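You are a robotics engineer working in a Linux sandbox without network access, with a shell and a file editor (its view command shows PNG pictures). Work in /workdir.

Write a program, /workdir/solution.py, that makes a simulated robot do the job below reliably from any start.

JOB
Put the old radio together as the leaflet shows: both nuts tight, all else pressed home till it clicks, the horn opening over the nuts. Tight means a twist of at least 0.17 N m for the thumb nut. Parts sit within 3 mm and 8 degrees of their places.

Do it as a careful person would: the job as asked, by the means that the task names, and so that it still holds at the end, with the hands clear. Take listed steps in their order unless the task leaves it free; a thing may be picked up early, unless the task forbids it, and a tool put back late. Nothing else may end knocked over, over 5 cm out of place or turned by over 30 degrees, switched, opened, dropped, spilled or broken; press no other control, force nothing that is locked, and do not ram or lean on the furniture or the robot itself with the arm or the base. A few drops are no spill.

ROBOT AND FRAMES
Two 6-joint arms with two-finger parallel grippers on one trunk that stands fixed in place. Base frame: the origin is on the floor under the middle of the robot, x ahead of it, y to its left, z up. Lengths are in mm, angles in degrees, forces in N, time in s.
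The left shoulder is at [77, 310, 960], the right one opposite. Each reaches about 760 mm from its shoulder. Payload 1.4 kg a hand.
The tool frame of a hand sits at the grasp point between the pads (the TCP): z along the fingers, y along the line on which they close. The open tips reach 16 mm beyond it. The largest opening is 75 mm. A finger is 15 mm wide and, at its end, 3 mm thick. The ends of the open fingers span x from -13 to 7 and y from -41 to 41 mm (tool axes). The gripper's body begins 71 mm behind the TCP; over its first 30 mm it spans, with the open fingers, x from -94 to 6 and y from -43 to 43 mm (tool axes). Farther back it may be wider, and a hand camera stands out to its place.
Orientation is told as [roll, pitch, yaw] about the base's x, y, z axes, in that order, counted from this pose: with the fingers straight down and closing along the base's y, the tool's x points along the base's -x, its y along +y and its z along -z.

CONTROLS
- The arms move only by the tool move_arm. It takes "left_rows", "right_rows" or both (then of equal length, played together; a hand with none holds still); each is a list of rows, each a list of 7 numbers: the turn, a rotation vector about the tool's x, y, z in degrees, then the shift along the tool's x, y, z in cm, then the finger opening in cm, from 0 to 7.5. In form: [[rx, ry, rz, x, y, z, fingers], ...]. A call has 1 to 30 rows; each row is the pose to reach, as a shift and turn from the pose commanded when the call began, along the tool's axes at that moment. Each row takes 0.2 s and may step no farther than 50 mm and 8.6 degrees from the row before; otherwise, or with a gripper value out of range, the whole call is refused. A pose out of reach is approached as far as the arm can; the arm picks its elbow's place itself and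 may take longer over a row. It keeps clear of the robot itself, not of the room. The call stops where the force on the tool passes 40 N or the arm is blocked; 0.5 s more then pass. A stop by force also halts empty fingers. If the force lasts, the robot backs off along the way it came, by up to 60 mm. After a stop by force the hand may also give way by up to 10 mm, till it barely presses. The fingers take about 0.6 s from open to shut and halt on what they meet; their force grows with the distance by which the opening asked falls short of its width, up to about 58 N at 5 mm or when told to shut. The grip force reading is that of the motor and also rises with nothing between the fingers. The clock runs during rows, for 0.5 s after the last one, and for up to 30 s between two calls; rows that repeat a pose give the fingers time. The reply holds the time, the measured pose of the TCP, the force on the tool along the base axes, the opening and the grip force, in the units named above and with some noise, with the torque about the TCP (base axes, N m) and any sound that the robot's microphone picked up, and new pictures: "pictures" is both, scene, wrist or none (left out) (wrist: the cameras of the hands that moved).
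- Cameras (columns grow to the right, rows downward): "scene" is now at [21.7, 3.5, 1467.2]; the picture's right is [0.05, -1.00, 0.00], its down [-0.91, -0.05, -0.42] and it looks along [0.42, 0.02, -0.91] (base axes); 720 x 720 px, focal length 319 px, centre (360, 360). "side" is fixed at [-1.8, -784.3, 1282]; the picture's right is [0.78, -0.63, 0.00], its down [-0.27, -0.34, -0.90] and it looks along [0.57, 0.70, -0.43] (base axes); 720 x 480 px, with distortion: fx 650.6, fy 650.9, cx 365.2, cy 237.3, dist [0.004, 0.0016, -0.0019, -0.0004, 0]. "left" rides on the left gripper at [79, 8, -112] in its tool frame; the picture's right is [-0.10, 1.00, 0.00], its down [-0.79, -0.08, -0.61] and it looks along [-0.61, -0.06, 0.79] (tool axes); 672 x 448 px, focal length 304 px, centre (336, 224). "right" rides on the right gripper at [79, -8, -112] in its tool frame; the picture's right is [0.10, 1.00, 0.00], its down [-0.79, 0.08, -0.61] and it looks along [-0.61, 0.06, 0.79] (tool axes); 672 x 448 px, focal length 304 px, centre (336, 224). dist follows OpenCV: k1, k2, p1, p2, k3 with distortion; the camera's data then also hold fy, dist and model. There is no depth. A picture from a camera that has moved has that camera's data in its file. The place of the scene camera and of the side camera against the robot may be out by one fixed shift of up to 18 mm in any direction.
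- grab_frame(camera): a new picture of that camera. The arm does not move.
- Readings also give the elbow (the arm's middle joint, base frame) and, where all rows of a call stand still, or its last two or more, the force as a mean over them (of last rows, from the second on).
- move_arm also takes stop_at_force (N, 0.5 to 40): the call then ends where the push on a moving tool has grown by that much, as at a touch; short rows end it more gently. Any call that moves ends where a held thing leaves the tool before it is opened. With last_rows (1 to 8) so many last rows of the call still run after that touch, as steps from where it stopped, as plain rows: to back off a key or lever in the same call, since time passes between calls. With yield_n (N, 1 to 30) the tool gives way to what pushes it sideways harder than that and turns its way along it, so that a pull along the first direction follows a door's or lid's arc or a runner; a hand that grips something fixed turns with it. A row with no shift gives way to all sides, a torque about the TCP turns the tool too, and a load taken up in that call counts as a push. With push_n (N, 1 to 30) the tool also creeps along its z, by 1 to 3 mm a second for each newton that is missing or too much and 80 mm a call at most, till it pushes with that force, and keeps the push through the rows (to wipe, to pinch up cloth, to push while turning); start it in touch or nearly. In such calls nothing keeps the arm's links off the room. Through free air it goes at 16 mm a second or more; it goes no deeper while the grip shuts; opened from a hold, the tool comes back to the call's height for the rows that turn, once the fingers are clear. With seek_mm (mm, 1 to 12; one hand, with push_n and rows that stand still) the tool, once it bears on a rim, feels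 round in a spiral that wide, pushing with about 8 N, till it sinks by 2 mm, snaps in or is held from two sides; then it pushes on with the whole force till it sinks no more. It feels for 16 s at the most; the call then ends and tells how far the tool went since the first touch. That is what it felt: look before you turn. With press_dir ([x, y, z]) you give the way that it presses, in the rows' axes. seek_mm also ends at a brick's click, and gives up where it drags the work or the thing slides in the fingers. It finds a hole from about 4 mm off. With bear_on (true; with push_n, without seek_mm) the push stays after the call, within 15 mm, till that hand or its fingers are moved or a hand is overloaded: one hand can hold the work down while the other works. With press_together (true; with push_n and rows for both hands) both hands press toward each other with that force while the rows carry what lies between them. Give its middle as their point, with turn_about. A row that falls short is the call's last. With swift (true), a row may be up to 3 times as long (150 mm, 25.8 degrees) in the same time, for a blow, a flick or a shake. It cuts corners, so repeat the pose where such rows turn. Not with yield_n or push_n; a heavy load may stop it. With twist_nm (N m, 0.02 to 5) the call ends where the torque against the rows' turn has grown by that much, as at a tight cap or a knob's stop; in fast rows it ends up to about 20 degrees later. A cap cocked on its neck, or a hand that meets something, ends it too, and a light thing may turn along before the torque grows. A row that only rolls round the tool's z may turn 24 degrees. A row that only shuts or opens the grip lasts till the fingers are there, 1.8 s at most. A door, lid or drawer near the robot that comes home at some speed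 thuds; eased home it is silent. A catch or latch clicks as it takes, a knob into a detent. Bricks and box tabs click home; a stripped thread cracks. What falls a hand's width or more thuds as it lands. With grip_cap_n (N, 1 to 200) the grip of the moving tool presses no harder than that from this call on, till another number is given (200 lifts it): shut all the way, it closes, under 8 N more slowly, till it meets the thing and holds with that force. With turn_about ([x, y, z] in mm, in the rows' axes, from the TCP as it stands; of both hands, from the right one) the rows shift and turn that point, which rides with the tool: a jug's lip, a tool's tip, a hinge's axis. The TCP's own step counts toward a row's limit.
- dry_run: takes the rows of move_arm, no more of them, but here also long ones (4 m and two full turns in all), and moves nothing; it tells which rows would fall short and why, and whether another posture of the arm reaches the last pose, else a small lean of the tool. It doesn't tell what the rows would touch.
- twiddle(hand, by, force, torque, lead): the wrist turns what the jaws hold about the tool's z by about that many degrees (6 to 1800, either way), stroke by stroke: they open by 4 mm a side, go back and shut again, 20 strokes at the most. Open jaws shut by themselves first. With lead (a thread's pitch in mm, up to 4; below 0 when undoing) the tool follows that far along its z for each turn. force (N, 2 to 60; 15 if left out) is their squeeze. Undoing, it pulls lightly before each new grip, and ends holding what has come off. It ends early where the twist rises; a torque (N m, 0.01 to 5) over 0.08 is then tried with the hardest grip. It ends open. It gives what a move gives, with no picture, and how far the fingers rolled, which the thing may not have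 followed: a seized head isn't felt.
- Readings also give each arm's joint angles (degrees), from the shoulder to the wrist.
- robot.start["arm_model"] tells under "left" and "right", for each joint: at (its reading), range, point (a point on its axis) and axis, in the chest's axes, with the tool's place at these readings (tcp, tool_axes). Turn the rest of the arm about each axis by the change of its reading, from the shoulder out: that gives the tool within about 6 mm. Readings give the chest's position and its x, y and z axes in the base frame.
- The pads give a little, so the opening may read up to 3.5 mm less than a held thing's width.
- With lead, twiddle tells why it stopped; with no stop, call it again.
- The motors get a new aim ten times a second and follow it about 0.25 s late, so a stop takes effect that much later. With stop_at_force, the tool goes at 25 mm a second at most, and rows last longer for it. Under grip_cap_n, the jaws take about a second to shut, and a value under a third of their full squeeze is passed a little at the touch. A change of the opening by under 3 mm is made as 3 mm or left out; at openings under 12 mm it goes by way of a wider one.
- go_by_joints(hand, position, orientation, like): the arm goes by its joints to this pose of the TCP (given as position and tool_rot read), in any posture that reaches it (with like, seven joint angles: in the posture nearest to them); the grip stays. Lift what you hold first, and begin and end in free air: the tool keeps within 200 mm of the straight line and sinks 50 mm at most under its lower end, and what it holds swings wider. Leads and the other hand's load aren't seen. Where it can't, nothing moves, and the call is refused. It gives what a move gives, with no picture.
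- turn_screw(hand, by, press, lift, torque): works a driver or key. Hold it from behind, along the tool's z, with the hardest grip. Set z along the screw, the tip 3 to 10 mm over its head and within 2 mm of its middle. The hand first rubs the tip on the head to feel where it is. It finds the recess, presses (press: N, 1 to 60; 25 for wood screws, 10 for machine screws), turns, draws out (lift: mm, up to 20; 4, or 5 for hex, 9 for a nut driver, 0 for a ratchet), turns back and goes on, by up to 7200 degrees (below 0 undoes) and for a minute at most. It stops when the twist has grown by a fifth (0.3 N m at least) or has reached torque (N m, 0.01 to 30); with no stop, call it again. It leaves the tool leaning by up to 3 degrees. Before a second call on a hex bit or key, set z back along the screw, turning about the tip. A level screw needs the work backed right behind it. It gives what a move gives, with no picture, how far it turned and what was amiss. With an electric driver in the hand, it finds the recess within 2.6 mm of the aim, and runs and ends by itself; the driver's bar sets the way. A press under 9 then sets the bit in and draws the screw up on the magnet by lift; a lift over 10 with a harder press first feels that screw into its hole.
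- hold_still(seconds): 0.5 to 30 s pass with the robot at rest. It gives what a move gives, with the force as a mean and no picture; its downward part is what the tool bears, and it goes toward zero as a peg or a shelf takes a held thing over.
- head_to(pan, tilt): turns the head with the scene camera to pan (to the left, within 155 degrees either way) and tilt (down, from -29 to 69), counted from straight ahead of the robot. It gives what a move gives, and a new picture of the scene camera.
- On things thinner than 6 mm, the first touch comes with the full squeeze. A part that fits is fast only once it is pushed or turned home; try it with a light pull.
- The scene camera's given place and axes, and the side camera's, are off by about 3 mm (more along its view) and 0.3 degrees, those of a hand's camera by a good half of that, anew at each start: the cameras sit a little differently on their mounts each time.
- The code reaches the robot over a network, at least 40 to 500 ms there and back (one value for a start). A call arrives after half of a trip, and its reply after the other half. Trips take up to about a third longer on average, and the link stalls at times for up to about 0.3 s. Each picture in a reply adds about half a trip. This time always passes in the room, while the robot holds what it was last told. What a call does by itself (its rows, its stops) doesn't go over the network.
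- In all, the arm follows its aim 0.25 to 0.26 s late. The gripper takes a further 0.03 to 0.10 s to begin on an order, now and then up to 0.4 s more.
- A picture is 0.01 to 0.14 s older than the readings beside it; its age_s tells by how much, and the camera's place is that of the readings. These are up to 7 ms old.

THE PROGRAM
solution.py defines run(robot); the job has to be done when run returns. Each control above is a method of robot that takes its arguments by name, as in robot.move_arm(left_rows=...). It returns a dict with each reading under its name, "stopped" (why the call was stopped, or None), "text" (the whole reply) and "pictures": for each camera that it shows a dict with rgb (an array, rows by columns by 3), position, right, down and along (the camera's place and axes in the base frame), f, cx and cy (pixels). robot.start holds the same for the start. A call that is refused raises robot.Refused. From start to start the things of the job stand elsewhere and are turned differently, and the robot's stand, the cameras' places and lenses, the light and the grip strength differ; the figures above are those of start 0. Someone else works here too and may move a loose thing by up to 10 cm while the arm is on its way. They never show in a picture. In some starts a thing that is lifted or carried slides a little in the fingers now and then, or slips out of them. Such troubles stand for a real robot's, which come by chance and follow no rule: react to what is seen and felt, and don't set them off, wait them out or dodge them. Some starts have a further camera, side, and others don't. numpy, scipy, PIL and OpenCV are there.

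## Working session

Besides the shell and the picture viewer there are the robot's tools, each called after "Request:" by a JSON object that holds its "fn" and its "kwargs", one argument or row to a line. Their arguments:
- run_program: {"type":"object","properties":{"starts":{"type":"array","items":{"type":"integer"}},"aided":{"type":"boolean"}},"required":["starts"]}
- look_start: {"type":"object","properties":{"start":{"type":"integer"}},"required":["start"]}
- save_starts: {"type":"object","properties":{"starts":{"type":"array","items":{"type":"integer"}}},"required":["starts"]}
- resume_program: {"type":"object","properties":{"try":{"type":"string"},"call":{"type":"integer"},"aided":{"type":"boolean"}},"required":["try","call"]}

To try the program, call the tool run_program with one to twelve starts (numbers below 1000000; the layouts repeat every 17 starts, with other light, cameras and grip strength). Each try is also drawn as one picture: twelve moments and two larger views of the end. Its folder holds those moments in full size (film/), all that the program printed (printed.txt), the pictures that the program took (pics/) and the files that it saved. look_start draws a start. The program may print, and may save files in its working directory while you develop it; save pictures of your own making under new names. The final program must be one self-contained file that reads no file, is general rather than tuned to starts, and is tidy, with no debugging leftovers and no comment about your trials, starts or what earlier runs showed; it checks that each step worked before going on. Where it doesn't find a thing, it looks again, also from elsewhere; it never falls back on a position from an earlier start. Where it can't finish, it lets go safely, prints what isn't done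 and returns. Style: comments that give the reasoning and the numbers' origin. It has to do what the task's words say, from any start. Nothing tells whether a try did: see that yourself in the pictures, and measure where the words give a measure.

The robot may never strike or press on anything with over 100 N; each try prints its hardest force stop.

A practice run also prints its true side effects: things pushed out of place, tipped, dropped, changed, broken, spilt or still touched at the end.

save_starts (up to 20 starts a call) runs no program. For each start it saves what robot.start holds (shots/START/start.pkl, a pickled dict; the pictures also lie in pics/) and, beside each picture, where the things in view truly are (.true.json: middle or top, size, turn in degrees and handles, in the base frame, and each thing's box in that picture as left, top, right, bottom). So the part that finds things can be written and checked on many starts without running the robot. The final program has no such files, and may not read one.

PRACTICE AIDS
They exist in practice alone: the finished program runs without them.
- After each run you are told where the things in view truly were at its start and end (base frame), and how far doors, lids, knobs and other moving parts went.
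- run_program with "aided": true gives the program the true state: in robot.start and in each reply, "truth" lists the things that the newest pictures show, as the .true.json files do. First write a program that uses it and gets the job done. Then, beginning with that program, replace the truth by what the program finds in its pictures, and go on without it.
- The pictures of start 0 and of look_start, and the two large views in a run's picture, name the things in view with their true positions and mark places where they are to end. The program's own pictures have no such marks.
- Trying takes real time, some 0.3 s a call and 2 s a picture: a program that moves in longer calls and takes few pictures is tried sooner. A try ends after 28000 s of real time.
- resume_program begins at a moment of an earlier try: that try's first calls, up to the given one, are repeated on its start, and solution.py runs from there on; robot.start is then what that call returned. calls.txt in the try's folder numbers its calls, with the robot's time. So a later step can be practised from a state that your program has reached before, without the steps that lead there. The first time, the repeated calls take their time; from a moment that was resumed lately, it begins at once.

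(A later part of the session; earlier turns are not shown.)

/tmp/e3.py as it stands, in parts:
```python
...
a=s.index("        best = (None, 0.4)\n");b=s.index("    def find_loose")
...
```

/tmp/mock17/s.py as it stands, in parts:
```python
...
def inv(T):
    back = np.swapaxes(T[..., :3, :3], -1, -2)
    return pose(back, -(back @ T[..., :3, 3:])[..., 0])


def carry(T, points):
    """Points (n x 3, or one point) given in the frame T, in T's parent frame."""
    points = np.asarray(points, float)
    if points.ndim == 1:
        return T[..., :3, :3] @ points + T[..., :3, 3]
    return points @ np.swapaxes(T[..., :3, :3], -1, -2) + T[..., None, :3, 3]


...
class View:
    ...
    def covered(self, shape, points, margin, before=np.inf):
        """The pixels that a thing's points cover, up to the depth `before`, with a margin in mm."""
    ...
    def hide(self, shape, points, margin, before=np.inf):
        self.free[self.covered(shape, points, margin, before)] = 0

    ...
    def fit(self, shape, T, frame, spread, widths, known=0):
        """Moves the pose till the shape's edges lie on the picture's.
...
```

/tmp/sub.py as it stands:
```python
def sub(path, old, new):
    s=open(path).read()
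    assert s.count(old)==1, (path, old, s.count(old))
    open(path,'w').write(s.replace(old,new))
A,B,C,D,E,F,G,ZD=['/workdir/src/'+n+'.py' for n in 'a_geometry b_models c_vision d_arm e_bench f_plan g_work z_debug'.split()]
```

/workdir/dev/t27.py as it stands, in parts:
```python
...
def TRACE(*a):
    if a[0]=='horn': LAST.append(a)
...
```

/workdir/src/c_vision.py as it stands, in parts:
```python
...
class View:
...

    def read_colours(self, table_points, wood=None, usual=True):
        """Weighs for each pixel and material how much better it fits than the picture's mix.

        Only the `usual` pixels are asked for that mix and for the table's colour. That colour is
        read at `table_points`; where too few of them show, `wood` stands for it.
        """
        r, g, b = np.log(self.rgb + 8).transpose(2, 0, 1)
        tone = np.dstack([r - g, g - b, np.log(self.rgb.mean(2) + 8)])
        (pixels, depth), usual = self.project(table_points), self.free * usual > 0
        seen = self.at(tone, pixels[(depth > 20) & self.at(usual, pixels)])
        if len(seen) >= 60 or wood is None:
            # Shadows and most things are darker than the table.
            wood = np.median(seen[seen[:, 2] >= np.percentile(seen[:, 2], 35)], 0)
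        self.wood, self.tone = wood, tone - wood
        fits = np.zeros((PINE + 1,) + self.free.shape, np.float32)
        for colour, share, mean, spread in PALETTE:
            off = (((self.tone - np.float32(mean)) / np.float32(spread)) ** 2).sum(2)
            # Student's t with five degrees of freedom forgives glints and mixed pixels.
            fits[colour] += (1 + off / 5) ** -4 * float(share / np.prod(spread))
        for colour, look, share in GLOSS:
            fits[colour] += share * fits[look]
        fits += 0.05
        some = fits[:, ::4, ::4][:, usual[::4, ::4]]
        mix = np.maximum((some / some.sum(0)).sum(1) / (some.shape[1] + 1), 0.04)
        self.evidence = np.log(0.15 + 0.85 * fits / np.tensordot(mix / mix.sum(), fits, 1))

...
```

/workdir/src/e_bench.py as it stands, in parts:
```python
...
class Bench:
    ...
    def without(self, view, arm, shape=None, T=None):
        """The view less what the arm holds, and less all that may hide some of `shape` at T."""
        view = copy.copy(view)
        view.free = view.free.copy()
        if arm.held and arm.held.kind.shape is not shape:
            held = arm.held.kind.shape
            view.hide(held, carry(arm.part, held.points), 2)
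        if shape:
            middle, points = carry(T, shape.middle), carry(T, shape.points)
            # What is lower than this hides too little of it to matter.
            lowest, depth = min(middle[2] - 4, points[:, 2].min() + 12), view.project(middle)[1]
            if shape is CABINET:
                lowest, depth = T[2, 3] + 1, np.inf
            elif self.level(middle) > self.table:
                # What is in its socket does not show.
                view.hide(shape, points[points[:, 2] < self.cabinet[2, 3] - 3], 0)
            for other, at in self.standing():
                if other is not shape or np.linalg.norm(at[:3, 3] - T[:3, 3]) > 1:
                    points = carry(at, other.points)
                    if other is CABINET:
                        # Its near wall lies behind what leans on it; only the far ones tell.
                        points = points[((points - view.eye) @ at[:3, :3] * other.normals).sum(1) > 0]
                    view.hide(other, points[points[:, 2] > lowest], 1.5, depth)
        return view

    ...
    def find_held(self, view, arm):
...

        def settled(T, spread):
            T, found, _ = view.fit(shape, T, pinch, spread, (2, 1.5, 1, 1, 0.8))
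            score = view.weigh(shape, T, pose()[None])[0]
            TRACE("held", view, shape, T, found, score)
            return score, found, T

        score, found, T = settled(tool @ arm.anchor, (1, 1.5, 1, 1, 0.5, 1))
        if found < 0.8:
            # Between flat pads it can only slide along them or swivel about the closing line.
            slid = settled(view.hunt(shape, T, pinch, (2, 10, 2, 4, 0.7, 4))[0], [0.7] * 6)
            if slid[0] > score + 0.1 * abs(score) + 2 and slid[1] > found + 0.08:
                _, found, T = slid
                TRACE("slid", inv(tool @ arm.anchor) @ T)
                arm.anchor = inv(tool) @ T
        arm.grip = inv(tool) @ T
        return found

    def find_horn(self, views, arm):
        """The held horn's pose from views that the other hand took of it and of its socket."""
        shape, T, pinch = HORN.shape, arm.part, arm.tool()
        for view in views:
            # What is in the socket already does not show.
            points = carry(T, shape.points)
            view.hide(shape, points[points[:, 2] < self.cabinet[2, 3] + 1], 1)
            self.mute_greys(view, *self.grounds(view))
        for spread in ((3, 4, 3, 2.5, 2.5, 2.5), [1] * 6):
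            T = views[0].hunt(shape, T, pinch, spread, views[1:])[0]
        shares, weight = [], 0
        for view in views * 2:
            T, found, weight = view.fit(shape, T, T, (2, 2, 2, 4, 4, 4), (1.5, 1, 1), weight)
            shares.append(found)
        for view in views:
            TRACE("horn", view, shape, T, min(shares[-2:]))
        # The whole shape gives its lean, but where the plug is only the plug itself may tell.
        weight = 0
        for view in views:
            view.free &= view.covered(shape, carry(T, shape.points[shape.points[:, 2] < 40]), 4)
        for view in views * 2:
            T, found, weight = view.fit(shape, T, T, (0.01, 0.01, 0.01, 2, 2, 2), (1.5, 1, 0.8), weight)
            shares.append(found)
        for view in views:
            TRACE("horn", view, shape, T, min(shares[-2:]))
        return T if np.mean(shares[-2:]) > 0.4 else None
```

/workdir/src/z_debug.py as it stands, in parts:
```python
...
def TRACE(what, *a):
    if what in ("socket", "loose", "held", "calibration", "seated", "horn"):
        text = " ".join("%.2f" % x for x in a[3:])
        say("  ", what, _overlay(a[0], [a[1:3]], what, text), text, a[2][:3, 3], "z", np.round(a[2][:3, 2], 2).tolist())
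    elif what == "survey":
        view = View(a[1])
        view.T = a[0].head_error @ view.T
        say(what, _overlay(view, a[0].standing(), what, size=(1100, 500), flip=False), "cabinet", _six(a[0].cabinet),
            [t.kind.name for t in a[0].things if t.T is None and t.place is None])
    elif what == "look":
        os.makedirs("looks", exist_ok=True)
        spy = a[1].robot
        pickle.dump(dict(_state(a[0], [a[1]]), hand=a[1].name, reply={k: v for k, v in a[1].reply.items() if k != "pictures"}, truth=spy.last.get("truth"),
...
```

```bash
cd /workdir; cp -r src src_019; cat dev/x7.py dev/x8.py dev/x6.py; grep -n "STEP\|PLAN horn\|SETBACK\|FITTED horn\|RESULT" runs/019_start3[57]/log.txt | tail -60
```

```text
def run(robot):
    w = Worker(Spy(robot))
    load_state(w, "/workdir/runs/016_start3/state_done1.pkl")
    for a in w.arms:
        a.aim = a.command = a.q
    b, thing = w.bench, w.bench.things[1]
    move = w.planner.turning_move(thing, 0)
    arm = move.arm
    place, grip, width = inv(b.cabinet) @ move.end, NUT.grips[move.grip], NUT.widths[move.grip]
    arm.gap = 33
    cabinet = b.find_socket(b.look(arm), arm, place[:3, 3])
    nut = shift(0.5 * Z) @ cabinet @ place
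    tools = w.stroke(arm, thing, nut, grip)
    arm.straight(shift(14 * Z) @ tools[0], tools[0], speed=0.4)
    arm.fingers(0, grip_cap_n=200)
    path = arm.joints(tools)
    for at in range(2, len(path), 2):
        arm.follow(path[[at, at, at]], free=False)
        r = arm.reply
        truth = ""
        if at % 4 == 0:
            w.robot.grab_frame(camera=arm.name)
            truth = _truth_off(w, thing)
        say(at, "hand %.1f" % -turn_of(arm.tool() @ inv(tools[0]))[2], "T", r["right_wrist_torque"], "lag", np.round(arm.command - arm.q, 2).tolist(), "gap", arm.opening, r["right_grasp_force"], arm.heard, truth, [k for k in r if "mean" in k])
        if arm.heard or arm.torque[2] > 2:
            break
    arm.fingers(33)

PATIENCE = 4


def run(robot):
    w = Worker(Spy(robot))
    w.get_ready()
    keep_state(w, "ready")
    for n in (9, 10, 11):
        thing = w.bench.things[n]
        say("STEP", n, thing.kind.name)
        say("RESULT", n, w.mount(thing))
    w.stand_down()
    w.survey()

PATIENCE = 3


def run(robot):
    w = Worker(Spy(robot))
    w.get_ready()
    keep_state(w, "ready")
    for n, thing in enumerate(w.bench.things[:12]):
        say("STEP", n, thing.kind.name)
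        say("RESULT", n, w.mount(thing))
    w.stand_down()
    w.survey()
runs/019_start35/log.txt:310:1036.9 STEP 3 brown knob
runs/019_start35/log.txt:388:1189.5 RESULT 3 True
runs/019_start35/log.txt:389:1189.5 STEP 4 cream knob
runs/019_start35/log.txt:440:1263.9 RESULT 4 True
runs/019_start35/log.txt:441:1263.9 STEP 5 red valve
runs/019_start35/log.txt:525:1362.5 RESULT 5 True
runs/019_start35/log.txt:526:1362.5 STEP 6 silver valve
runs/019_start35/log.txt:582:1428.9 RESULT 6 True
runs/019_start35/log.txt:583:1428.9 STEP 7 gold valve
runs/019_start35/log.txt:695:1574.5 RESULT 7 True
runs/019_start35/log.txt:696:1574.5 STEP 8 silver valve
runs/019_start35/log.txt:783:1686.3 RESULT 8 True
runs/019_start35/log.txt:784:1686.3 STEP 9 green coil
runs/019_start35/log.txt:849:1768.0 RESULT 9 True
runs/019_start35/log.txt:850:1768.0 STEP 10 blue coil
runs/019_start35/log.txt:904:1840.6 RESULT 10 True
runs/019_start35/log.txt:905:1840.6 STEP 11 horn
runs/019_start35/log.txt:935:1855.9 PLAN horn R grip 392 at [-28.2   0.  148.2] z [-0.64, -0.0, -0.77] cost 3.4 take 1.4 put 2.1 final
runs/019_start35/log.txt:1045:2035.4   SETBACK it did not click
runs/019_start35/log.txt:1075:2063.7 PLAN horn R grip 392 at [-28.2   0.  148.2] z [-0.64, -0.0, -0.77] cost 6.5 take 3.0 put 2.1 final
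runs/019_start35/log.txt:1125:2146.9   SETBACK it did not click
runs/019_start35/log.txt:1155:2167.9 PLAN horn R grip 191 at [ 0.   0.2 46.8] z [-0.0, -0.77, -0.64] cost 5.7 take 2.1 put 3.6 final
runs/019_start35/log.txt:1199:2222.9   SETBACK its plug is not to be seen
runs/019_start35/log.txt:1236:2255.0 PLAN horn R grip 191 at [ 0.   0.2 46.8] z [-0.0, -0.77, -0.64] cost 7.6 take 2.5 put 3.6 final
runs/019_start35/log.txt:1288:2312.4   SETBACK its plug is not to be seen
runs/019_start35/log.txt:1289:2312.4 RESULT 11 False
runs/019_start37/log.txt:46: 119.6 STEP 0 link
runs/019_start37/log.txt:97: 187.0 RESULT 0 True
runs/019_start37/log.txt:98: 187.0 STEP 1 thumb nut
runs/019_start37/log.txt:119: 219.4   SETBACK the fingers did not close on it as they should
runs/019_start37/log.txt:267: 863.8 RESULT 1 True
runs/019_start37/log.txt:268: 863.8 STEP 2 thumb nut
runs/019_start37/log.txt:402:1393.6 RESULT 2 True
runs/019_start37/log.txt:403:1393.6 STEP 3 brown knob
runs/019_start37/log.txt:458:1476.8 RESULT 3 True
runs/019_start37/log.txt:459:1476.8 STEP 4 cream knob
runs/019_start37/log.txt:509:1550.7 RESULT 4 True
runs/019_start37/log.txt:510:1550.7 STEP 5 red valve
runs/019_start37/log.txt:563:1626.2 RESULT 5 True
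runs/019_start37/log.txt:564:1626.2 STEP 6 silver valve
runs/019_start37/log.txt:621:1722.5 RESULT 6 True
runs/019_start37/log.txt:622:1722.5 STEP 7 gold valve
runs/019_start37/log.txt:725:1905.3 RESULT 7 True
runs/019_start37/log.txt:726:1905.3 STEP 8 silver valve
runs/019_start37/log.txt:832:2068.1   SETBACK it did not click
runs/019_start37/log.txt:942:2172.7 RESULT 8 True
runs/019_start37/log.txt:943:2172.7 STEP 9 green coil
runs/019_start37/log.txt:995:2248.8 RESULT 9 True
runs/019_start37/log.txt:996:2248.8 STEP 10 blue coil
runs/019_start37/log.txt:1097:2442.7 RESULT 10 True
runs/019_start37/log.txt:1098:2442.7 STEP 11 horn
runs/019_start37/log.txt:1128:2458.4 PLAN horn R grip 392 at [-28.2   0.  148.2] z [-0.64, -0.0, -0.77] cost 3.5 take 1.4 put 2.1 final
runs/019_start37/log.txt:1179:2564.5   SETBACK it did not click
runs/019_start37/log.txt:1209:2604.5 PLAN horn R grip 191 at [ 0.   0.2 46.8] z [-0.0, -0.77, -0.64] cost 4.6 take 1.3 put 3.3 final
runs/019_start37/log.txt:1253:2695.8   SETBACK its plug is not to be seen
runs/019_start37/log.txt:1289:2736.1 PLAN horn R grip 392 at [-28.2   0.  148.2] z [-0.64, -0.0, -0.77] cost 6.5 take 2.9 put 2.1 final
runs/019_start37/log.txt:1347:2875.0   SETBACK it did not click
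runs/019_start37/log.txt:1389:2912.1 PLAN horn R grip 191 at [ 0.   0.2 46.8] z [-0.0, -0.77, -0.64] cost 7.5 take 2.7 put 3.3 final
runs/019_start37/log.txt:1419:2957.1   SETBACK its plug is not to be seen
runs/019_start37/log.txt:1420:2957.1 RESULT 11 False
```

```bash
cd /workdir; for r in runs/01[6-9]_*; do echo "== $r"; awk '/PLAN horn/{p=1} p' $r/log.txt | grep "PLAN horn\|push\|SETBACK\|lined up\|STOPPED" | cut -c1-230 | head -40; done 2>/dev/null | head -230
```

```text
== runs/016_start0
2920.5 PLAN horn R grip 377 at [-19.7  -0.   77.7] z [0.87, 0.0, 0.5] cost 27.3 take 1.5 put 1.7 spare
2948.7 PLAN horn R grip 370 at [-17.2  -0.   79.8] z [0.77, 0.0, -0.64] cost 18.4 take 1.2 put 1.1 spare
2955.6   SETBACK it is not where it was
2977.4 PLAN horn R grip 370 at [-17.2  -0.   79.8] z [0.77, 0.0, -0.64] cost 19.8 take 2.7 put 1.1 spare
2983.2   SETBACK it is not where it was
3004.1 PLAN horn R grip 20 at [-41.    0.  117.7] z [0.77, -0.0, -0.64] cost 20.3 take 1.9 put 1.7 spare
3035.3 PLAN horn R grip 245 at [-16.4   1.2 150.3] z [-0.34, -0.91, -0.24] cost 10.5 take 5.8 put 4.7 final
3070.8   SETBACK a move was refused (row 1 steps farther than a row can; nothing moved)
3144.7   SETBACK it is not to be found
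== runs/016_start3
== runs/016_start5
2907.8 PLAN horn R grip 392 at [-28.2   0.  148.2] z [-0.64, -0.0, -0.77] cost 3.4 take 1.4 put 2.0 final
2910.5   SETBACK it is not where it was
2921.0 PLAN horn R grip 392 at [-28.2   0.  148.2] z [-0.64, -0.0, -0.77] cost 6.4 take 2.9 put 2.0 final
2940.2   SETBACK its plug is not to be seen
2964.9 PLAN horn R grip 347 at [-28.3  -0.1 148.7] z [-0.51, -0.17, -0.85] cost 8.2 take 4.4 put 2.4 final
3001.0   SETBACK its plug is not to be seen
3030.5 PLAN horn R grip 264 at [-16.3   0.6 150.4] z [-0.5, -0.75, -0.43] cost 9.5 take 5.8 put 3.5 final
3059.3   lined up: tilt 68 eye [-112.9  -49.6  193. ] gap 26.2
3071.6   SETBACK a move was refused (row 1 steps farther than a row can; nothing moved)
== runs/016_start8
 372.4 PLAN horn R grip 688 at [-39.6  -0.3 117.6] z [0.81, -0.47, -0.34] cost 22.4 take 3.9 put 2.0 spare
 640.3   SETBACK it is not to be found
 685.7   lined up: tilt 30 eye [   5.9 -127.8   89.2] gap 22.4
 694.5     push (6,) -> [-0.9 -2.3  7.9] turn [-0.   0.2  0.3] F [4.1, 0.9, 6.5] T [0.01, -0.1, 0.01] lag [ 0.2  0.1  0.8  0.2 -1.5  0.5] 
 707.9     push ('turned', 136) -> [-0.9 -2.   7.7] turn [  -1.9    0.7 -130.6] F [0.8, -3.6, 4.2] T [0.34, 0.13, 0.96] lag [ 0.2  0.6 -0.3  2.1  0.5  5. ] 
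 711.8     push ('pulled', np.float64(2.4878022940304163)) -> [ 0.5 -1.9 10.2] turn [  -1.8    0.9 -130.4] F [-0.1, -1.0, -10.4] T [0.07, -0.46, 0.26] lag [ 0.1 -0.4 -0.6  1.1 -0.4  0.2] 
 744.8   call 210 STOPPED stopped in row 3 (right hand): the torque grew by the amount asked; the commanded pose is now the measured one
 788.6   call 229 STOPPED stopped in row 3 (right hand): the torque grew by the amount asked; the commanded pose is now the measured one
 822.3   call 242 STOPPED stopped in row 17 (right hand): the held thing left the tool; the commanded pose is now the measured one
 853.8   call 258 STOPPED stopped in row 2 (right hand): the torque grew by the amount asked; the commanded pose is now the measured one
 887.9   call 271 STOPPED stopped in row 16 (right hand): the held thing left the tool; the commanded pose is now the measured one
 924.8   call 291 STOPPED stopped in row 3 (right hand): the torque grew by the amount asked; the commanded pose is now the measured one
 956.9   call 304 STOPPED stopped in row 16 (right hand): the held thing left the tool; the commanded pose is now the measured one
 992.8   call 323 STOPPED stopped in row 3 (right hand): the torque grew by the amount asked; the commanded pose is now the measured one
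1023.2   call 336 STOPPED stopped in row 16 (right hand): the held thing left the tool; the commanded pose is now the measured one
1060.5   call 355 STOPPED stopped in row 3 (right hand): the torque grew by the amount asked; the commanded pose is now the measured one
1092.7   call 368 STOPPED stopped in row 16 (right hand): the held thing left the tool; the commanded pose is now the measured one
1128.9   call 388 STOPPED stopped in row 4 (right hand): the torque grew by the amount asked; the commanded pose is now the measured one
1160.0   call 401 STOPPED stopped in row 15 (right hand): the held thing left the tool; the commanded pose is now the measured one
1187.4   call 415 STOPPED stopped in row 5 (right hand): the torque grew by the amount asked; the commanded pose is now the measured one
1211.8   call 428 STOPPED stopped in row 13 (right hand): the held thing left the tool; the commanded pose is now the measured one
1244.1   call 447 STOPPED stopped in row 6 (right hand): the torque grew by the amount asked; the commanded pose is now the measured one
1267.1   call 460 STOPPED stopped in row 10 (right hand): the held thing left the tool; the commanded pose is now the measured one
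1302.2   SETBACK the fingers did not close on it as they should
1344.5   SETBACK it is not to be found
1393.4   lined up: tilt 9 eye [ 32.4 -89.1 136.3] gap 22.1
1401.9     push (6,) -> [ 0.9  1.8 14. ] turn [ 0.4 -0.2  0.1] F [-4.7, -0.2, 15.8] T [0.17, -0.3, 0.01] lag [ 0.   0.8 -0.3  0.4  0.3  0.1] 
1415.8     push ('turned', 181) -> [12.1  4.4 14.1] turn [   2.4    2.5 -179.9] F [1.0, -1.6, 16.3] T [0.11, -0.17, 0.01] lag [ 0.2  0.4  0.4  2.4 -1.1  0.2] 
1419.1     push ('pulled', np.float64(2.4943331255478824)) -> [14.2  5.1 16.6] turn [ -2.5  -3.3 179.8] F [5.6, 1.6, 4.2] T [-0.01, -0.01, -0.01] lag [ 0.1 -0.6 -0.2  0.9 -0.2 -0.1] 
1450.0   SETBACK the fingers did not close on it as they should
1465.3   SETBACK the fingers did not close on it as they should
1514.3   SETBACK it is not to be found
1553.3   lined up: tilt 28 eye [-106.9  -69.7   97.8] gap 23.4
1568.2     push (6,) -> [-0.2 -0.1  1.2] turn [ 0.  -0.   0.1] F [-3.7, -3.5, 5.2] T [0.14, -0.12, 0.0] lag [0.  0.7 0.1 2.4 0.1 0.1] 
1571.7     push (11,) -> [-0.8 -1.1 -0.8] turn [ 0.  -0.   0.1] F [2.4, 2.1, 11.4] T [0.13, -0.17, 0.0] lag [ 0.1  1.3 -0.5  5.   0.3  0.2] 
1575.1     push (16,) -> [-2.9 -1.2 -2. ] turn [-0.4  0.3  0.2] F [2.5, 2.1, 16.0] T [0.13, -0.23, 0.0] lag [-0.1  1.5  0.   6.3  0.6  0.2] 
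1578.3     push (21,) -> [-3.8 -2.4 -3.8] turn [-0.5  0.6  0.1] F [1.5, 1.1, 17.8] T [0.25, -0.4, 0.0] lag [-0.   1.8  0.2  8.2  0.7  0.1] snap
1583.7     push (0,) -> [0.2 0.8 1.2] turn [ 0.4 -0.2 -0.2] F [-4.8, -3.6, -0.2] T [-0.08, -0.08, -0.08] lag [-0.   0.4 -0.6  0.6 -0.1 -0.2] snap
1630.9   lined up: tilt 31 eye [ -27.2 -123.7   92. ] gap 23.1
1657.0     push (6,) -> [-0.  -0.8 -1.2] turn [-0.3 -0.1  0.2] F [4.5, 2.9, 5.7] T [-0.06, -0.02, -0.05] lag [-0.   0.3  0.3  1.8 -0.8  0.3] 
== runs/017_start3
== runs/018_start0
 414.9 PLAN horn R grip 56 at [-18.1  -0.7  74.5] z [0.92, 0.23, 0.32] cost 27.7 take 1.9 put 1.5 spare
 441.9 PLAN horn R grip 369 at [-16.8   0.   79.8] z [0.64, 0.0, -0.77] cost 18.1 take 1.2 put 1.3 spare
 473.8 PLAN horn R grip 264 at [-16.3   0.6 150.4] z [-0.5, -0.75, -0.43] cost 9.2 take 5.7 put 3.5 final
 572.6   lined up: tilt 63 eye [-108.6  -59.2  200.6] gap 26.8
 593.3     push (6,) -> [0.4 0.7 6.7] turn [ 0.8  0.4 -0.8] F [-4.5, -2.3, 7.3] T [-0.06, 0.21, 0.06] lag [ 0.3  0.8  0.7  2.9 -3.  -2.6] 
 595.7     push (11,) -> [ 0.1 -0.4  3.8] turn [ 0.6  0.5 -1.1] F [5.2, -4.4, 14.2] T [-0.28, 0.56, 0.37] lag [ 0.3  1.3  0.2  6.  -4.9 -3.6] snap
 600.4     push (0,) -> [0.  1.1 7.8] turn [ 1.1  0.6 -0.7] F [-9.5, -3.7, 2.5] T [0.08, 0.14, 0.03] lag [ 0.3  0.1  0.8 -0.3 -0.6 -1.6] snap
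== runs/018_start11
 488.6 PLAN horn R grip 546 at [-0.1 -0.2 46.8] z [0.2, 0.74, -0.64] cost 21.5 take 4.3 put 1.6 spare
 541.0 PLAN horn L grip 572 at [-16.3  -0.7 150.2] z [-0.5, 0.84, -0.22] cost 10.0 take 5.5 put 4.5 final
 618.7   lined up: tilt 80 eye [-108.3   59.8  188.7] gap 27.4
 643.7     push (6,) -> [-0.4 -0.7  4.6] turn [-0.4  0.6 -0. ] F [-4.7, 2.2, 9.4] T [0.44, 0.16, 0.07] lag [-0.2  0.4  1.7  4.1  0.8  2. ] 
 646.1     push (11,) -> [-1.9 -0.1  2.5] turn [-0.4  1.  -0.2] F [3.3, 1.2, 11.8] T [0.21, 0.04, 0.07] lag [-0.2  0.7  2.   8.3  1.4  3. ] 
 648.1     push (16,) -> [-4.   0.9  0.2] turn [-0.2  1.3  0.2] F [4.2, -0.3, 14.5] T [0.09, -0.07, 0.0] lag [-0.2  1.9  0.4 13.5  1.3  4.1] 
 650.4     push (21,) -> [-7.   3.3 -5. ] turn [0.6 2.3 0.3] F [-1.7, 2.0, 19.7] T [-0.03, -0.33, 0.21] lag [-0.2  2.   1.4 16.2  1.4  4.5] snap
 655.3     push (0,) -> [-0.2 -1.6  6.8] turn [-1.1  0.6  0.2] F [0.5, 1.8, 3.8] T [0.64, 0.4, 0.12] lag [-0.2  0.2  0.4  0.3  0.3  1.6] snap
== runs/018_start15
 350.7 PLAN horn R grip 26 at [-33.3   0.  146.4] z [0.98, -0.0, -0.17] cost 13.3 take 2.6 put 1.5 spare
 379.7 PLAN horn R grip 191 at [ 0.   0.2 46.8] z [-0.0, -0.77, -0.64] cost 3.7 take 1.8 put 2.0 final
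 385.6   SETBACK it is not where it was
 398.5 PLAN horn R grip 191 at [ 0.   0.2 46.8] z [-0.0, -0.77, -0.64] cost 7.0 take 3.5 put 2.0 final
 403.1   SETBACK it is not where it was
 423.2 PLAN horn R grip 191 at [ 0.   0.2 46.8] z [-0.0, -0.77, -0.64] cost 9.9 take 4.9 put 2.0 final
 429.8   SETBACK it is not where it was
 447.6 PLAN horn R grip 191 at [ 0.   0.2 46.8] z [-0.0, -0.77, -0.64] cost 12.9 take 6.5 put 2.0 final
 453.2   SETBACK it is not where it was
 471.0 PLAN horn R grip 512 at [-36.9   3.1 123. ] z [0.45, 0.45, -0.77] cost 14.1 take 1.5 put 1.4 spare
 513.7 PLAN horn R grip 392 at [-28.2   0.  148.2] z [-0.64, -0.0, -0.77] cost 4.9 take 1.4 put 3.5 final
 518.7   SETBACK it is not where it was
== runs/018_start9
 287.7 PLAN horn R grip 392 at [-28.2   0.  148.2] z [-0.64, -0.0, -0.77] cost 3.5 take 1.4 put 2.2 final
 343.5   lined up: tilt 41 eye [-99.8  -5.9 204.1] gap 22.0
 361.7     push (6,) -> [4.7 0.2 5. ] turn [ 0.1 -0.9  0.2] F [-2.9, -0.5, 4.3] T [-0.05, -0.1, -0.01] lag [0.1 0.9 0.4 5.2 0.8 0.3] 
 363.4     push (11,) -> [1.  0.4 3.2] turn [ 0.  -0.4  0.3] F [0.9, -0.7, 10.3] T [-0.09, 0.07, 0.03] lag [0.  1.4 0.4 8.6 1.2 0.2] 
 365.1     push (16,) -> [-1.5  0.9  2.1] turn [-0.1  0.2  0.4] F [0.0, -0.8, 12.2] T [0.01, -0.22, -0.05] lag [-0.1  1.3  1.4 11.6  1.9  0.2] 
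 366.8     push (21,) -> [-7.1  0.7 -0.8] turn [0.  0.8 0.4] F [3.2, 0.6, 13.6] T [0.11, -0.26, 0.02] lag [-0.   2.2  0.5 16.1  2.2 -0.1] 
 368.5     push (26,) -> [-11.3   0.8  -2.8] turn [0.2 1.7 0.4] F [5.6, 0.4, 21.3] T [-0.02, -0.06, -0.03] lag [ 0.1  2.2  1.3 19.6  2.6 -0.2] 
 370.7   call 142 STOPPED stopped in row 5 (right hand): the arm was blocked; the commanded pose is now the measured one
 374.0     push (0,) -> [4.  4.9 5. ] turn [ 0.9 -0.7  0.2] F [-2.8, -2.4, 4.4] T [0.08, -0.18, 0.01] lag [ 0.   0.2  0.4  0.3 -0.6 -0.3] 
 374.0   SETBACK it did not click
 397.5 PLAN horn R grip 191 at [ 0.   0.2 46.8] z [-0.0, -0.77, -0.64] cost 4.1 take 0.9 put 3.2 final
 404.1   SETBACK the fingers met something
 416.6 PLAN horn R grip 392 at [-28.2   0.  148.2] z [-0.64, -0.0, -0.77] cost 6.5 take 2.9 put 2.2 final
 468.2   lined up: tilt 41 eye [-98.9  -9.2 207.3] gap 21.8
 487.4     push (6,) -> [3.5 1.4 4.5] turn [ 0.3 -0.7  0.1] F [-4.4, -1.4, 5.7] T [-0.02, -0.1, -0.01] lag [0.  0.8 0.5 4.9 0.7 0.1] 
 493.5     push (11,) -> [-0.7  1.1  2.9] turn [ 0.3 -0.   0.2] F [-1.5, -0.2, 9.5] T [-0.05, -0.06, -0.01] lag [0.1 1.2 0.7 8.  1.2 0.1] 
 495.8     push (16,) -> [-3.6  1.6  1.6] turn [0.1 0.7 0.3] F [0.4, -0.8, 14.6] T [-0.04, -0.18, 0.02] lag [-0.   1.   1.9 11.   1.9  0.1] 
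 498.3     push (21,) -> [-8.6  0.6 -1.6] turn [0.1 1.5 0.4] F [2.9, 0.2, 18.0] T [0.01, -0.12, -0.04] lag [ 0.1  1.4  1.9 14.9  2.3  0. ] 
 501.1     push (26,) -> [-14.    0.3  -2.8] turn [0.1 2.2 0.5] F [8.1, 1.4, 22.2] T [-0.09, -0.06, -0.08] lag [ 0.2  2.   1.7 19.1  2.8 -0. ] 
 504.1   call 202 STOPPED stopped in row 5 (right hand): the arm was blocked; the commanded pose is now the measured one
 508.8     push (0,) -> [1.8 3.8 4.1] turn [ 0.8 -0.4  0.1] F [-2.3, -1.3, 5.3] T [0.02, -0.08, -0.01] lag [ 0.   0.3  0.3 -0.  -0.6 -0.3] 
 508.8   SETBACK it did not click
 555.0 PLAN horn R grip 264 at [-16.3   0.6 150.4] z [-0.5, -0.75, -0.43] cost 9.2 take 5.6 put 3.5 final
 614.2   lined up: tilt 67 eye [-113.4  -49.1  195.5] gap 27.3
 633.5     push (6,) -> [0.  2.5 6.9] turn [ 1.1  0.2 -0.5] F [-0.6, -2.5, 10.1] T [-0.25, 0.33, 0.01] lag [ 0.2  1.   0.1  4.5 -2.4 -2.7] 
 635.3     push (11,) -> [-0.9  1.4  5.2] turn [ 1.1  0.6 -0.7] F [-1.4, -1.7, 12.8] T [-0.2, 0.22, -0.07] lag [ 0.4  1.2  0.5  7.4 -3.9 -3.7] 
 637.3     push (16,) -> [-2.3  0.9  2.4] turn [ 1.   1.1 -0.9] F [1.1, -3.0, 17.1] T [0.18, 0.11, 0.14] lag [ 0.4  1.3  0.7 10.7 -5.2 -4.5] snap
 641.4     push (0,) -> [2.  2.8 8.3] turn [ 1.6  0.2 -0.7] F [-4.6, -2.9, 2.6] T [-0.21, 0.19, -0.17] lag [ 0.4  0.3  0.2  0.8 -0.6 -2.2] snap
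== runs/019_start34
1895.3 PLAN horn R grip 377 at [-19.7  -0.   77.7] z [0.87, 0.0, 0.5] cost 27.2 take 1.4 put 1.8 spare
1931.6 PLAN horn R grip 370 at [-17.2  -0.   79.8] z [0.77, 0.0, -0.64] cost 18.4 take 1.2 put 1.1 spare
1974.6 PLAN horn R grip 244 at [-16.3   0.7 150.2] z [-0.5, -0.84, -0.22] cost 9.6 take 5.9 put 3.7 final
2021.0   lined up: tilt 78 eye [-109.1  -59.1  171.4] gap 27.8
2042.9     push (6,) -> [-0.4  0.7  0.3] turn [ 0.2  0.3 -0.1] F [7.9, -0.6, 4.6] T [0.09, 0.05, 0.02] lag [ 0.   0.3  0.5  3.2 -1.7 -1.7] 
2045.5     push (11,) -> [-0.5  0.2 -1.7] turn [ 0.   0.6 -0.5] F [2.4, 0.8, 9.2] T [0.3, -0.11, 0.04] lag [-0.   0.7  0.5  5.9 -2.5 -2.7] 
2048.3     push (16,) -> [-2.4 -1.  -3.9] turn [-0.5  1.5 -0.9] F [1.1, 1.9, 11.2] T [0.37, -0.2, 0.07] lag [-0.1  1.1  1.1  6.9 -3.1 -3.2] 
2051.0     push (21,) -> [-2.7 -1.8 -6.7] turn [-0.8  2.2 -1.6] F [4.6, 1.4, 17.0] T [0.3, -0.13, 0.17] lag [-0.1  1.4  1.4  9.5 -3.3 -4.2] snap
2057.2     push (0,) -> [0.2 1.8 1.5] turn [ 0.5  1.4 -1.4] F [2.1, 1.5, -1.8] T [0.31, 0.18, 0.02] lag [-0.1 -0.1  0.3  0.1  1.2 -2. ] snap
== runs/019_start35
1855.9 PLAN horn R grip 392 at [-28.2   0.  148.2] z [-0.64, -0.0, -0.77] cost 3.4 take 1.4 put 2.1 final
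1928.3   lined up: tilt 32 eye [-89.7 -10.6 229.5] gap 21.6
1990.7   lined up: tilt 43 eye [-102.3  -10.6  202.4] gap 21.4
2010.1     push (6,) -> [-2.   0.5 -0.5] turn [0.  0.4 0.2] F [-5.1, -1.1, 0.5] T [0.09, -0.12, 0.03] lag [0.  0.2 0.8 4.3 0.5 0. ] 
2013.1     push (11,) -> [-5.9  0.5 -2. ] turn [-0.   1.   0.3] F [6.2, 1.6, 7.0] T [-0.01, -0.04, -0.03] lag [0.  0.6 1.  7.9 1.  0. ] 
2015.9     push (16,) -> [-9.1  0.7 -4. ] turn [0.  1.5 0.4] F [7.7, 1.3, 11.0] T [-0.16, -0.11, -0.08] lag [ 0.1  1.   1.  12.   1.5 -0.1] 
2019.1     push (21,) -> [-15.6   0.8  -5.4] turn [-0.   2.8  0.5] F [3.8, -0.1, 13.5] T [-0.08, -0.18, -0.05] lag [ 0.1  0.8  2.3 14.7  2.  -0.2] 
2022.3     push (26,) -> [-22.5   1.1  -7.4] turn [0.  3.7 0.7] F [7.1, 1.6, 20.4] T [-0.1, -0.18, -0.07] lag [ 0.1  1.5  2.  19.5  2.5 -0.4] 
2025.6   call 684 STOPPED stopped in row 5 (right hand): the arm was blocked; the commanded pose is now the measured one
2030.3     push (0,) -> [-3.6  3.5 -0.1] turn [0.7 0.5 0.2] F [6.7, 1.6, 5.2] T [0.01, 0.12, 0.01] lag [-0.   0.2 -0.1 -0.4 -0.7 -0.4] 
2035.4   SETBACK it did not click
2063.7 PLAN horn R grip 392 at [-28.2   0.  148.2] z [-0.64, -0.0, -0.77] cost 6.5 take 3.0 put 2.1 final
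2100.9   lined up: tilt 36 eye [-97.6  -8.9 209.8] gap 22.0
2120.0     push (6,) -> [ 0.3  1.2 -0.8] turn [0.3 0.  0.2] F [-4.8, -2.0, 2.8] T [-0.13, -0.15, 0.02] lag [0.1 0.4 0.2 4.2 0.4 0.2] 
2122.8     push (11,) -> [-4.4  1.2 -2.2] turn [0.3 0.7 0.3] F [-3.4, -0.6, 6.4] T [-0.16, -0.11, -0.01] lag [0.1 0.8 0.3 7.1 1.  0.2] 
2125.0     push (16,) -> [-7.2  1.2 -3.5] turn [0.3 1.2 0.3] F [0.2, 0.4, 10.6] T [-0.22, -0.1, -0.03] lag [ 0.2  1.1  0.6 10.3  1.7  0.2] 
2127.4     push (21,) -> [-13.3   2.4  -6.4] turn [0.4 2.  0.6] F [7.5, -0.3, 16.9] T [-0.02, 0.0, 0.03] lag [ 0.1  1.7  0.1 14.   2.2  0.3] 
2130.2     push (26,) -> [-19.3   2.2  -6.7] turn [0.5 3.3 0.6] F [7.9, 0.0, 20.6] T [-0.16, -0.05, 0.04] lag [ 0.2  1.4  1.8 16.1  2.7  0.1] 
2132.8     push (31,) -> [-32.2   2.7 -10.1] turn [0.7 5.2 0.9] F [6.6, 0.9, 24.7] T [-0.17, -0.2, -0.07] lag [ 0.3  2.   1.2 19.8  3.   0.1] 
2135.9     push (36,) -> [-53.2   1.   -9. ] turn [0.7 8.3 1.2] F [8.7, -0.5, 32.2] T [0.02, -0.25, -0.04] lag [ 0.4  2.7  1.7 22.1  3.5  0.1] 
2144.4     push (0,) -> [-1.2  3.1 -0.7] turn [0.8 0.2 0. ] F [-3.1, -1.9, -2.5] T [0.1, -0.07, 0.0] lag [ 0.2  0.1 -0.4  0.2 -0.8 -0.3] 
2146.9   SETBACK it did not click
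2167.9 PLAN horn R grip 191 at [ 0.   0.2 46.8] z [-0.0, -0.77, -0.64] cost 5.7 take 2.1 put 3.6 final
2207.2   lined up: tilt 49 eye [ -3.4 -33.5 187.9] gap 14.1
2222.9   SETBACK its plug is not to be seen
2255.0 PLAN horn R grip 191 at [ 0.   0.2 46.8] z [-0.0, -0.77, -0.64] cost 7.6 take 2.5 put 3.6 final
2296.1   lined up: tilt 50 eye [ -1.6 -38.8 190.2] gap 14.1
2312.4   SETBACK its plug is not to be seen
== runs/019_start36
2232.3 PLAN horn R grip 722 at [-33.3  -0.2 146.4] z [0.98, -0.13, -0.16] cost 5.1 take 1.8 put 3.3 final
2290.1   lined up: tilt 80 eye [155.4  11.3 116.5] gap 22.8
2311.9     push (6,) -> [ 0.1  0.1 -1.1] turn [ 0.2  0.1 -0.1] F [-3.3, -6.2, 3.6] T [0.11, 0.02, 0.03] lag [-0.   0.4  0.4  2.3  2.1 -0. ] 
2314.7     push (11,) -> [-0.4  1.1 -2.6] turn [0.2 0.3 0.2] F [-2.0, -4.6, 6.4] T [0.12, -0.36, -0.02] lag [-0.1  0.7  0.7  4.5  3.6  0.2] 
2318.0     push (16,) -> [-0.7  0.7 -4.5] turn [-0.1  0.6  0.3] F [-0.1, 3.1, 13.3] T [0.04, 0.02, 0.04] lag [-0.1  0.9  1.2  6.4  5.2  0.5] 
2321.2     push (21,) -> [-1.7 -0.2 -6.7] turn [-0.2  0.9  0.4] F [-1.2, 1.0, 15.1] T [0.01, -0.32, -0.02] lag [-0.1  1.2  1.3  8.2  6.6  0.4] 
2324.5     push (26,) -> [ -3.   -1.8 -10. ] turn [-0.7  1.5  0.6] F [-0.6, 0.7, 18.8] T [-0.01, -0.47, -0.02] lag [-0.1  1.3  2.1  9.4  7.9  0.2] 
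2327.6     push (31,) -> [ -4.   -1.3 -13.8] turn [-0.7  2.2  1.2] F [-2.1, -5.6, 22.7] T [0.57, -0.08, 0.15] lag [ 0.   1.8  2.1 11.9  8.2 -0.3] snap
2335.9     push (0,) -> [1.7 3.4 0.4] turn [ 0.4 -0.2  0.4] F [1.7, 3.3, 0.9] T [0.01, 0.28, 0.26] lag [ 0.  -0.2  0.1  1.1 -0.4  0.6] snap
== runs/019_start37
2458.4 PLAN horn R grip 392 at [-28.2   0.  148.2] z [-0.64, -0.0, -0.77] cost 3.5 take 1.4 put 2.1 final
2497.8   lined up: tilt 41 eye [-100.1  -10.4  197.1] gap 22.0
2520.6     push (6,) -> [-2.   0.4  0.6] turn [0.3 0.2 0.3] F [-1.7, -2.1, 0.8] T [0.04, -0.15, -0.06] lag [0.1 0.8 0.  4.6 0.4 0.1] 
2524.4     push (11,) -> [-6.   0.8 -2.2] turn [0.  0.8 0.5] F [6.7, 1.4, 9.3] T [-0.1, 0.12, 0.0] lag [-0.   1.   0.1  8.3  1.1  0.1] 
2528.1     push (16,) -> [-9.6  1.  -3.5] turn [-0.   1.4  0.6] F [6.5, 1.4, 12.6] T [-0.02, -0.02, 0.0] lag [-0.1  1.3  0.5 11.9  1.7  0. ] 
2532.7     push (21,) -> [-16.9   0.4  -6.3] turn [0.1 2.6 0.6] F [4.0, 0.2, 15.1] T [-0.02, -0.22, -0.01] lag [ 0.1  1.7  0.5 15.5  1.9 -0.3] 
2537.4     push (26,) -> [-24.4   0.3  -6.3] turn [0.1 4.  0.9] F [3.7, 0.7, 19.6] T [0.01, -0.19, -0.06] lag [ 0.2  1.9  1.6 18.7  2.4 -0.3] 
2542.0     push (31,) -> [-43.6  -3.8  -8.9] turn [-0.4  6.9  1.1] F [6.3, -0.8, 27.3] T [0.14, -0.29, 0.01] lag [ 0.3  2.4  1.9 21.   2.9 -0.4] 
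2546.6   call 831 STOPPED stopped in row 5 (right hand): the arm was blocked; the commanded pose is now the measured one
2555.4     push (0,) -> [-18.4  -3.1  -4.3] turn [-0.4  2.9  0.4] F [0.2, -0.1, 6.0] T [-0.07, 0.32, -0.04] lag [ 0.   0.1 -0.1 -2.9 -0.7 -0. ] 
2564.5   call 835 STOPPED stopped in row 5 (right hand): the held thing left the tool; the commanded pose is now the measured one
2564.5   SETBACK it did not click
2604.5 PLAN horn R grip 191 at [ 0.   0.2 46.8] z [-0.0, -0.77, -0.64] cost 4.6 take 1.3 put 3.3 final
2672.5   lined up: tilt 50 eye [ -6.8 -35.1 183.5] gap 14.0
2695.8   SETBACK its plug is not to be seen
2736.1 PLAN horn R grip 392 at [-28.2   0.  148.2] z [-0.64, -0.0, -0.77] cost 6.5 take 2.9 put 2.1 final
2798.1   lined up: tilt 41 eye [-98.8  -6.5 195.2] gap 22.0
2831.5     push (6,) -> [-1.5  1.7 -0.7] turn [0.2 0.2 0.4] F [6.7, 1.2, 6.4] T [0.02, 0.11, 0.02] lag [-0.   0.5  0.1  4.8  0.5  0.1] 
2836.1     push (11,) -> [-8.   1.7 -1.8] turn [0.1 1.4 0.4] F [-0.4, -1.9, 5.6] T [0.12, -0.17, 0.02] lag [-0.1  0.6  1.2  7.1  1.  -0.1] 
2841.1     push (16,) -> [-11.1   1.8  -3.1] turn [0.2 1.9 0.6] F [6.1, -0.4, 12.8] T [0.09, -0.02, 0.0] lag [ 0.   0.9  1.5 11.1  1.5 -0.1] 
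2846.0     push (21,) -> [-18.2   1.   -5.9] turn [0.2 3.  0.8] F [8.1, 0.2, 16.3] T [0.12, -0.12, 0.04] lag [ 0.1  1.4  1.3 14.8  1.9 -0.1] 
2850.9     push (26,) -> [-25.1   0.8  -6.3] turn [0.2 4.2 0.9] F [9.0, 0.3, 23.1] T [0.14, -0.07, 0.04] lag [ 0.2  1.6  2.2 18.2  2.6 -0.3] 
2855.9     push (31,) -> [-41.6  -2.5  -9.4] turn [-0.3  6.7  0.9] F [9.8, 1.4, 27.8] T [0.19, -0.24, -0.03] lag [ 0.1  2.1  2.1 21.2  3.3 -0.5] 
2860.0   call 909 STOPPED stopped in row 4 (right hand): the arm was blocked; the commanded pose is now the measured one
2867.2     push (0,) -> [-12.7  -1.3  -2.9] turn [0.  2.1 0.2] F [2.4, 0.3, 3.5] T [0.03, 0.16, -0.04] lag [ 0.1 -0.   0.1 -2.1 -0.8 -0.2] 
2875.0   SETBACK it did not click
2912.1 PLAN horn R grip 191 at [ 0.   0.2 46.8] z [-0.0, -0.77, -0.64] cost 7.5 take 2.7 put 3.3 final
2957.1   SETBACK its plug is not to be seen
```

```bash
cd /workdir; cat dev/sub.py; cat > /tmp/e1.py <<'EOF'
exec(open('/workdir/dev/sub.py').read())
sub(C, '''    def read_colours(self''', '''    def hide_sunk(self, shape, T, level, margin):
        """Hides what of a thing lies below a level, as in its socket."""
        facing = ((carry(inv(T), self.eye) - shape.points) * shape.normals).sum(1) > 0
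        points = carry(T, shape.points[facing])
        self.hide(shape, points[points[:, 2] < level], margin)

    def read_colours(self''')
sub(E, '''                # What is in its socket does not show.
                view.hide(shape, points[points[:, 2] < self.cabinet[2, 3] - 3], 0)
''', '''                view.hide_sunk(shape, T, self.cabinet[2, 3] - 3, 0)
''')
sub(E, '''            # What is in the socket already does not show.
            points = carry(T, shape.points)
            view.hide(shape, points[points[:, 2] < self.cabinet[2, 3] + 1], 1)
''', '''            view.hide_sunk(shape, T, self.cabinet[2, 3] + 1, 1)
''')
sub(E, '''        shares, weight = [], 0
        for view in views * 2:
            T, found, weight = view.fit(shape, T, T, (2, 2, 2, 4, 4, 4), (1.5, 1, 1), weight)
            shares.append(found)
        for view in views:
            TRACE("horn", view, shape, T, min(shares[-2:]))
        # The whole shape gives its lean, but where the plug is only the plug itself may tell.
        weight = 0
        for view in views:
            view.free &= view.covered(shape, carry(T, shape.points[shape.points[:, 2] < 40]), 4)
        for view in views * 2:
            T, found, weight = view.fit(shape, T, T, (0.01, 0.01, 0.01, 2, 2, 2), (1.5, 1, 0.8), weight)
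            shares.append(found)
        for view in views:
            TRACE("horn", view, shape, T, min(shares[-2:]))
        return T if np.mean(shares[-2:]) > 0.4 else None
''', '''
        def settled(T, spread):
            shares, weight = [], 0
            for view in views * 2:
                T, found, weight = view.fit(shape, T, T, spread, (1.5, 1, 0.8), weight)
                shares.append(found)
            TRACE("horns", views, shape, T, shares[-2:])
            return np.mean(shares[-2:]), T

        # The whole shape gives its lean, but where the plug is the plug itself tells best.
        whole, T = settled(T, (2, 2, 2, 4, 4, 4))
        for view in views:
            view.free &= view.covered(shape, carry(T, shape.points[shape.points[:, 2] < 40]), 4)
        plug, better = settled(T, (0.01, 0.01, 0.01, 2, 2, 2))
        return better if plug > 0.4 else T if whole > 0.5 else None
''')
sub(ZD, '''    elif what == "survey":''', '''    elif what == "horns":
        for view, found in zip(a[0], a[3]):
            TRACE("horn", view, a[1], a[2], found)
    elif what == "survey":''')
EOF
python /tmp/e1.py; cat dev/t27.py; sed -n 1,60p dev/looks.py; grep -n "heard" runs/019_start36/replies.txt | head -3; grep -n -B3 -A3 "snap" runs/019_start36/replies.txt | head -40
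```

```text
def sub(path, old, new):
    s=open(path).read()
    assert s.count(old)==1, (path, old, s.count(old))
    open(path,'w').write(s.replace(old,new))
A,B,C,D,E,F,G,ZD=['/workdir/src/'+n+'.py' for n in 'a_geometry b_models c_vision d_arm e_bench f_plan g_work z_debug'.split()]
import os;os.environ['OMP_NUM_THREADS']='1';os.environ['OPENBLAS_NUM_THREADS']='1'
exec(open('/workdir/dev/looks.py').read());from par import pmap
import re
def pairs(d):
    out=[];step=look=None;socks=[];heldlook=None
    for l in open(d+'/log.txt'):
        w=l.split()
        if 'STEP' in l: step=int(w[2])
        if re.search(r' look \d+',l): look=int(w[2])
        if step==11 or step is None:
            if ' held #' in l: heldlook=look
            if ' socket #' in l and look not in socks: socks.append(look)
            if ' horn #' in l and len(socks)>=2: out.append((d,heldlook,socks[-2:]));socks=[]
    return out
def setup(j):
    d,hl,ls=j
    b,arm,v,_=load_look('%s/looks/%04d.pkl'%(d,hl));b.find_held(v,arm)
    place=SEATS[11];socket=carry(b.cabinet,(*place[:2,3],0));views=[]
    for l in ls:
        _,other,view,truth=load_look('%s/looks/%04d.pkl'%(d,l));arm.reply=other.reply
        view.hide_balls(*arm.balls(arm.q, arm.opening))
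        cabinet=b.find_socket(b.without(view,arm),other,place[:3,3])
        view=b.without(view,other,HORN.shape,shift(socket+5*Z-HORN.shape.middle))
        view.T=b.cabinet@inv(cabinet)@view.T;views.append(view)
    return b,arm,views,truth
LAST=[]
def TRACE(*a):
    if a[0]=='horn': LAST.append(a)
def one(j):
    b,arm,views,truth=setup(j);LAST[:]=[];t0=time.time()
    frees=[v.free.copy() for v in views]
    T=b.find_horn(views,arm);dt=time.time()-t0
    Tl=LAST[-1][3]
    print(j[0][-6:],j[2],'found',np.array([a[4] for a in LAST]),'moved',Tl[:3,3]-arm.part[:3,3],turn_of(Tl@inv(arm.part)),'ok' if T is not None else 'NONE','%.1fs'%dt,flush=True)
    for v,f in zip(views,frees): v.free=f
    return [overlay(v,[(HORN.shape,Tl)],size=(270,330),flip=True) for v in views]
if __name__=='__main__':
    np.set_printoptions(precision=2)
    J=sum([pairs(d) for d in sys.argv[1:]],[])
    R=pmap(one,J);tile(sum(R,[])[:32],8)
"""saved hand looks -> bench, arm, view"""
exec(open('/workdir/dev/lib.py').read())
class _R: start={h+k:v for h in('left','right') for k,v in(('_tool_rot',[0,0,0]),('_position',[300,0,1000]))}
def load_look(path,look=True):
    S=pickle.load(open(path,'rb'));b=Bench();vars(b).update(S['bench'])
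    for t,(T,place) in zip(b.things,S['things']): t.T,t.place=T,place
    a=Arm(_R,S['hand']);s=S['arms'][0];vars(a).update(s,held=None if s['held'] is None else b.things[s['held']]);a.reply=S['reply']
    p=dict(S['picture'],rgb=cv2.imdecode(S['picture']['rgb'],1)[:,:,::-1].copy());a.picture=lambda:p
    return b,a,(b.look(a) if look else View(p,a.camera(a.q))),S['truth']
9220:heard: snap
9753:heard: snap
10236:heard: snap
9217-chest position: [-0.3, 0.0, 960.1]
9218-chest axes: [[1.0, 0.0, 0.0003], [0.0, 1.0, -0.0001], [-0.0003, 0.0001, 1.0]]
9219-head pan, tilt: [0.1, 55.9]
9220:heard: snap
9221-stops so far: 1, the hardest at 40 N
9222-=== 465 move_arm {'right_rows': 6}
9223-t: 1052.9
--
9750-chest position: [-0.2, 0.0, 960.1]
9751-chest axes: [[1.0, 0.0, 0.0002], [0.0, 1.0, -0.0001], [-0.0002, 0.0001, 1.0]]
9752-head pan, tilt: [0.1, 55.9]
9753:heard: snap
9754-stops so far: 1, the hardest at 40 N
9755-=== 496 move_arm {'right_rows': 9}
9756-t: 1111.7
--
10233-chest position: [-0.3, -0.1, 960.1]
10234-chest axes: [[1.0, 0.0, 0.0002], [0.0, 1.0, 0.0], [-0.0002, 0.0, 1.0]]
10235-head pan, tilt: [0.1, 55.9]
10236:heard: snap
10237-stops so far: 1, the hardest at 40 N
10238-=== 524 move_arm {'left_rows': 8}
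10239-t: 1166.2
--
11004-chest position: [-0.3, -0.1, 960.1]
11005-chest axes: [[1.0, 0.0, 0.0002], [0.0, 1.0, 0.0], [-0.0002, 0.0, 1.0]]
11006-head pan, tilt: [0.1, 55.9]
11007:heard: snap
11008-stops so far: 1, the hardest at 40 N
11009-=== 568 move_arm {'left_rows': 8}
11010-t: 1251.3
--
11706-chest position: [-0.3, -0.1, 960.1]
11707-chest axes: [[1.0, 0.0, 0.0003], [0.0, 1.0, 0.0], [-0.0003, 0.0, 1.0]]
11708-head pan, tilt: [0.1, 55.9]
11709:heard: snap
11710-stops so far: 1, the hardest at 40 N
11711-=== 609 move_arm {'left_rows': 6}
11712-t: 1331.2
--
```

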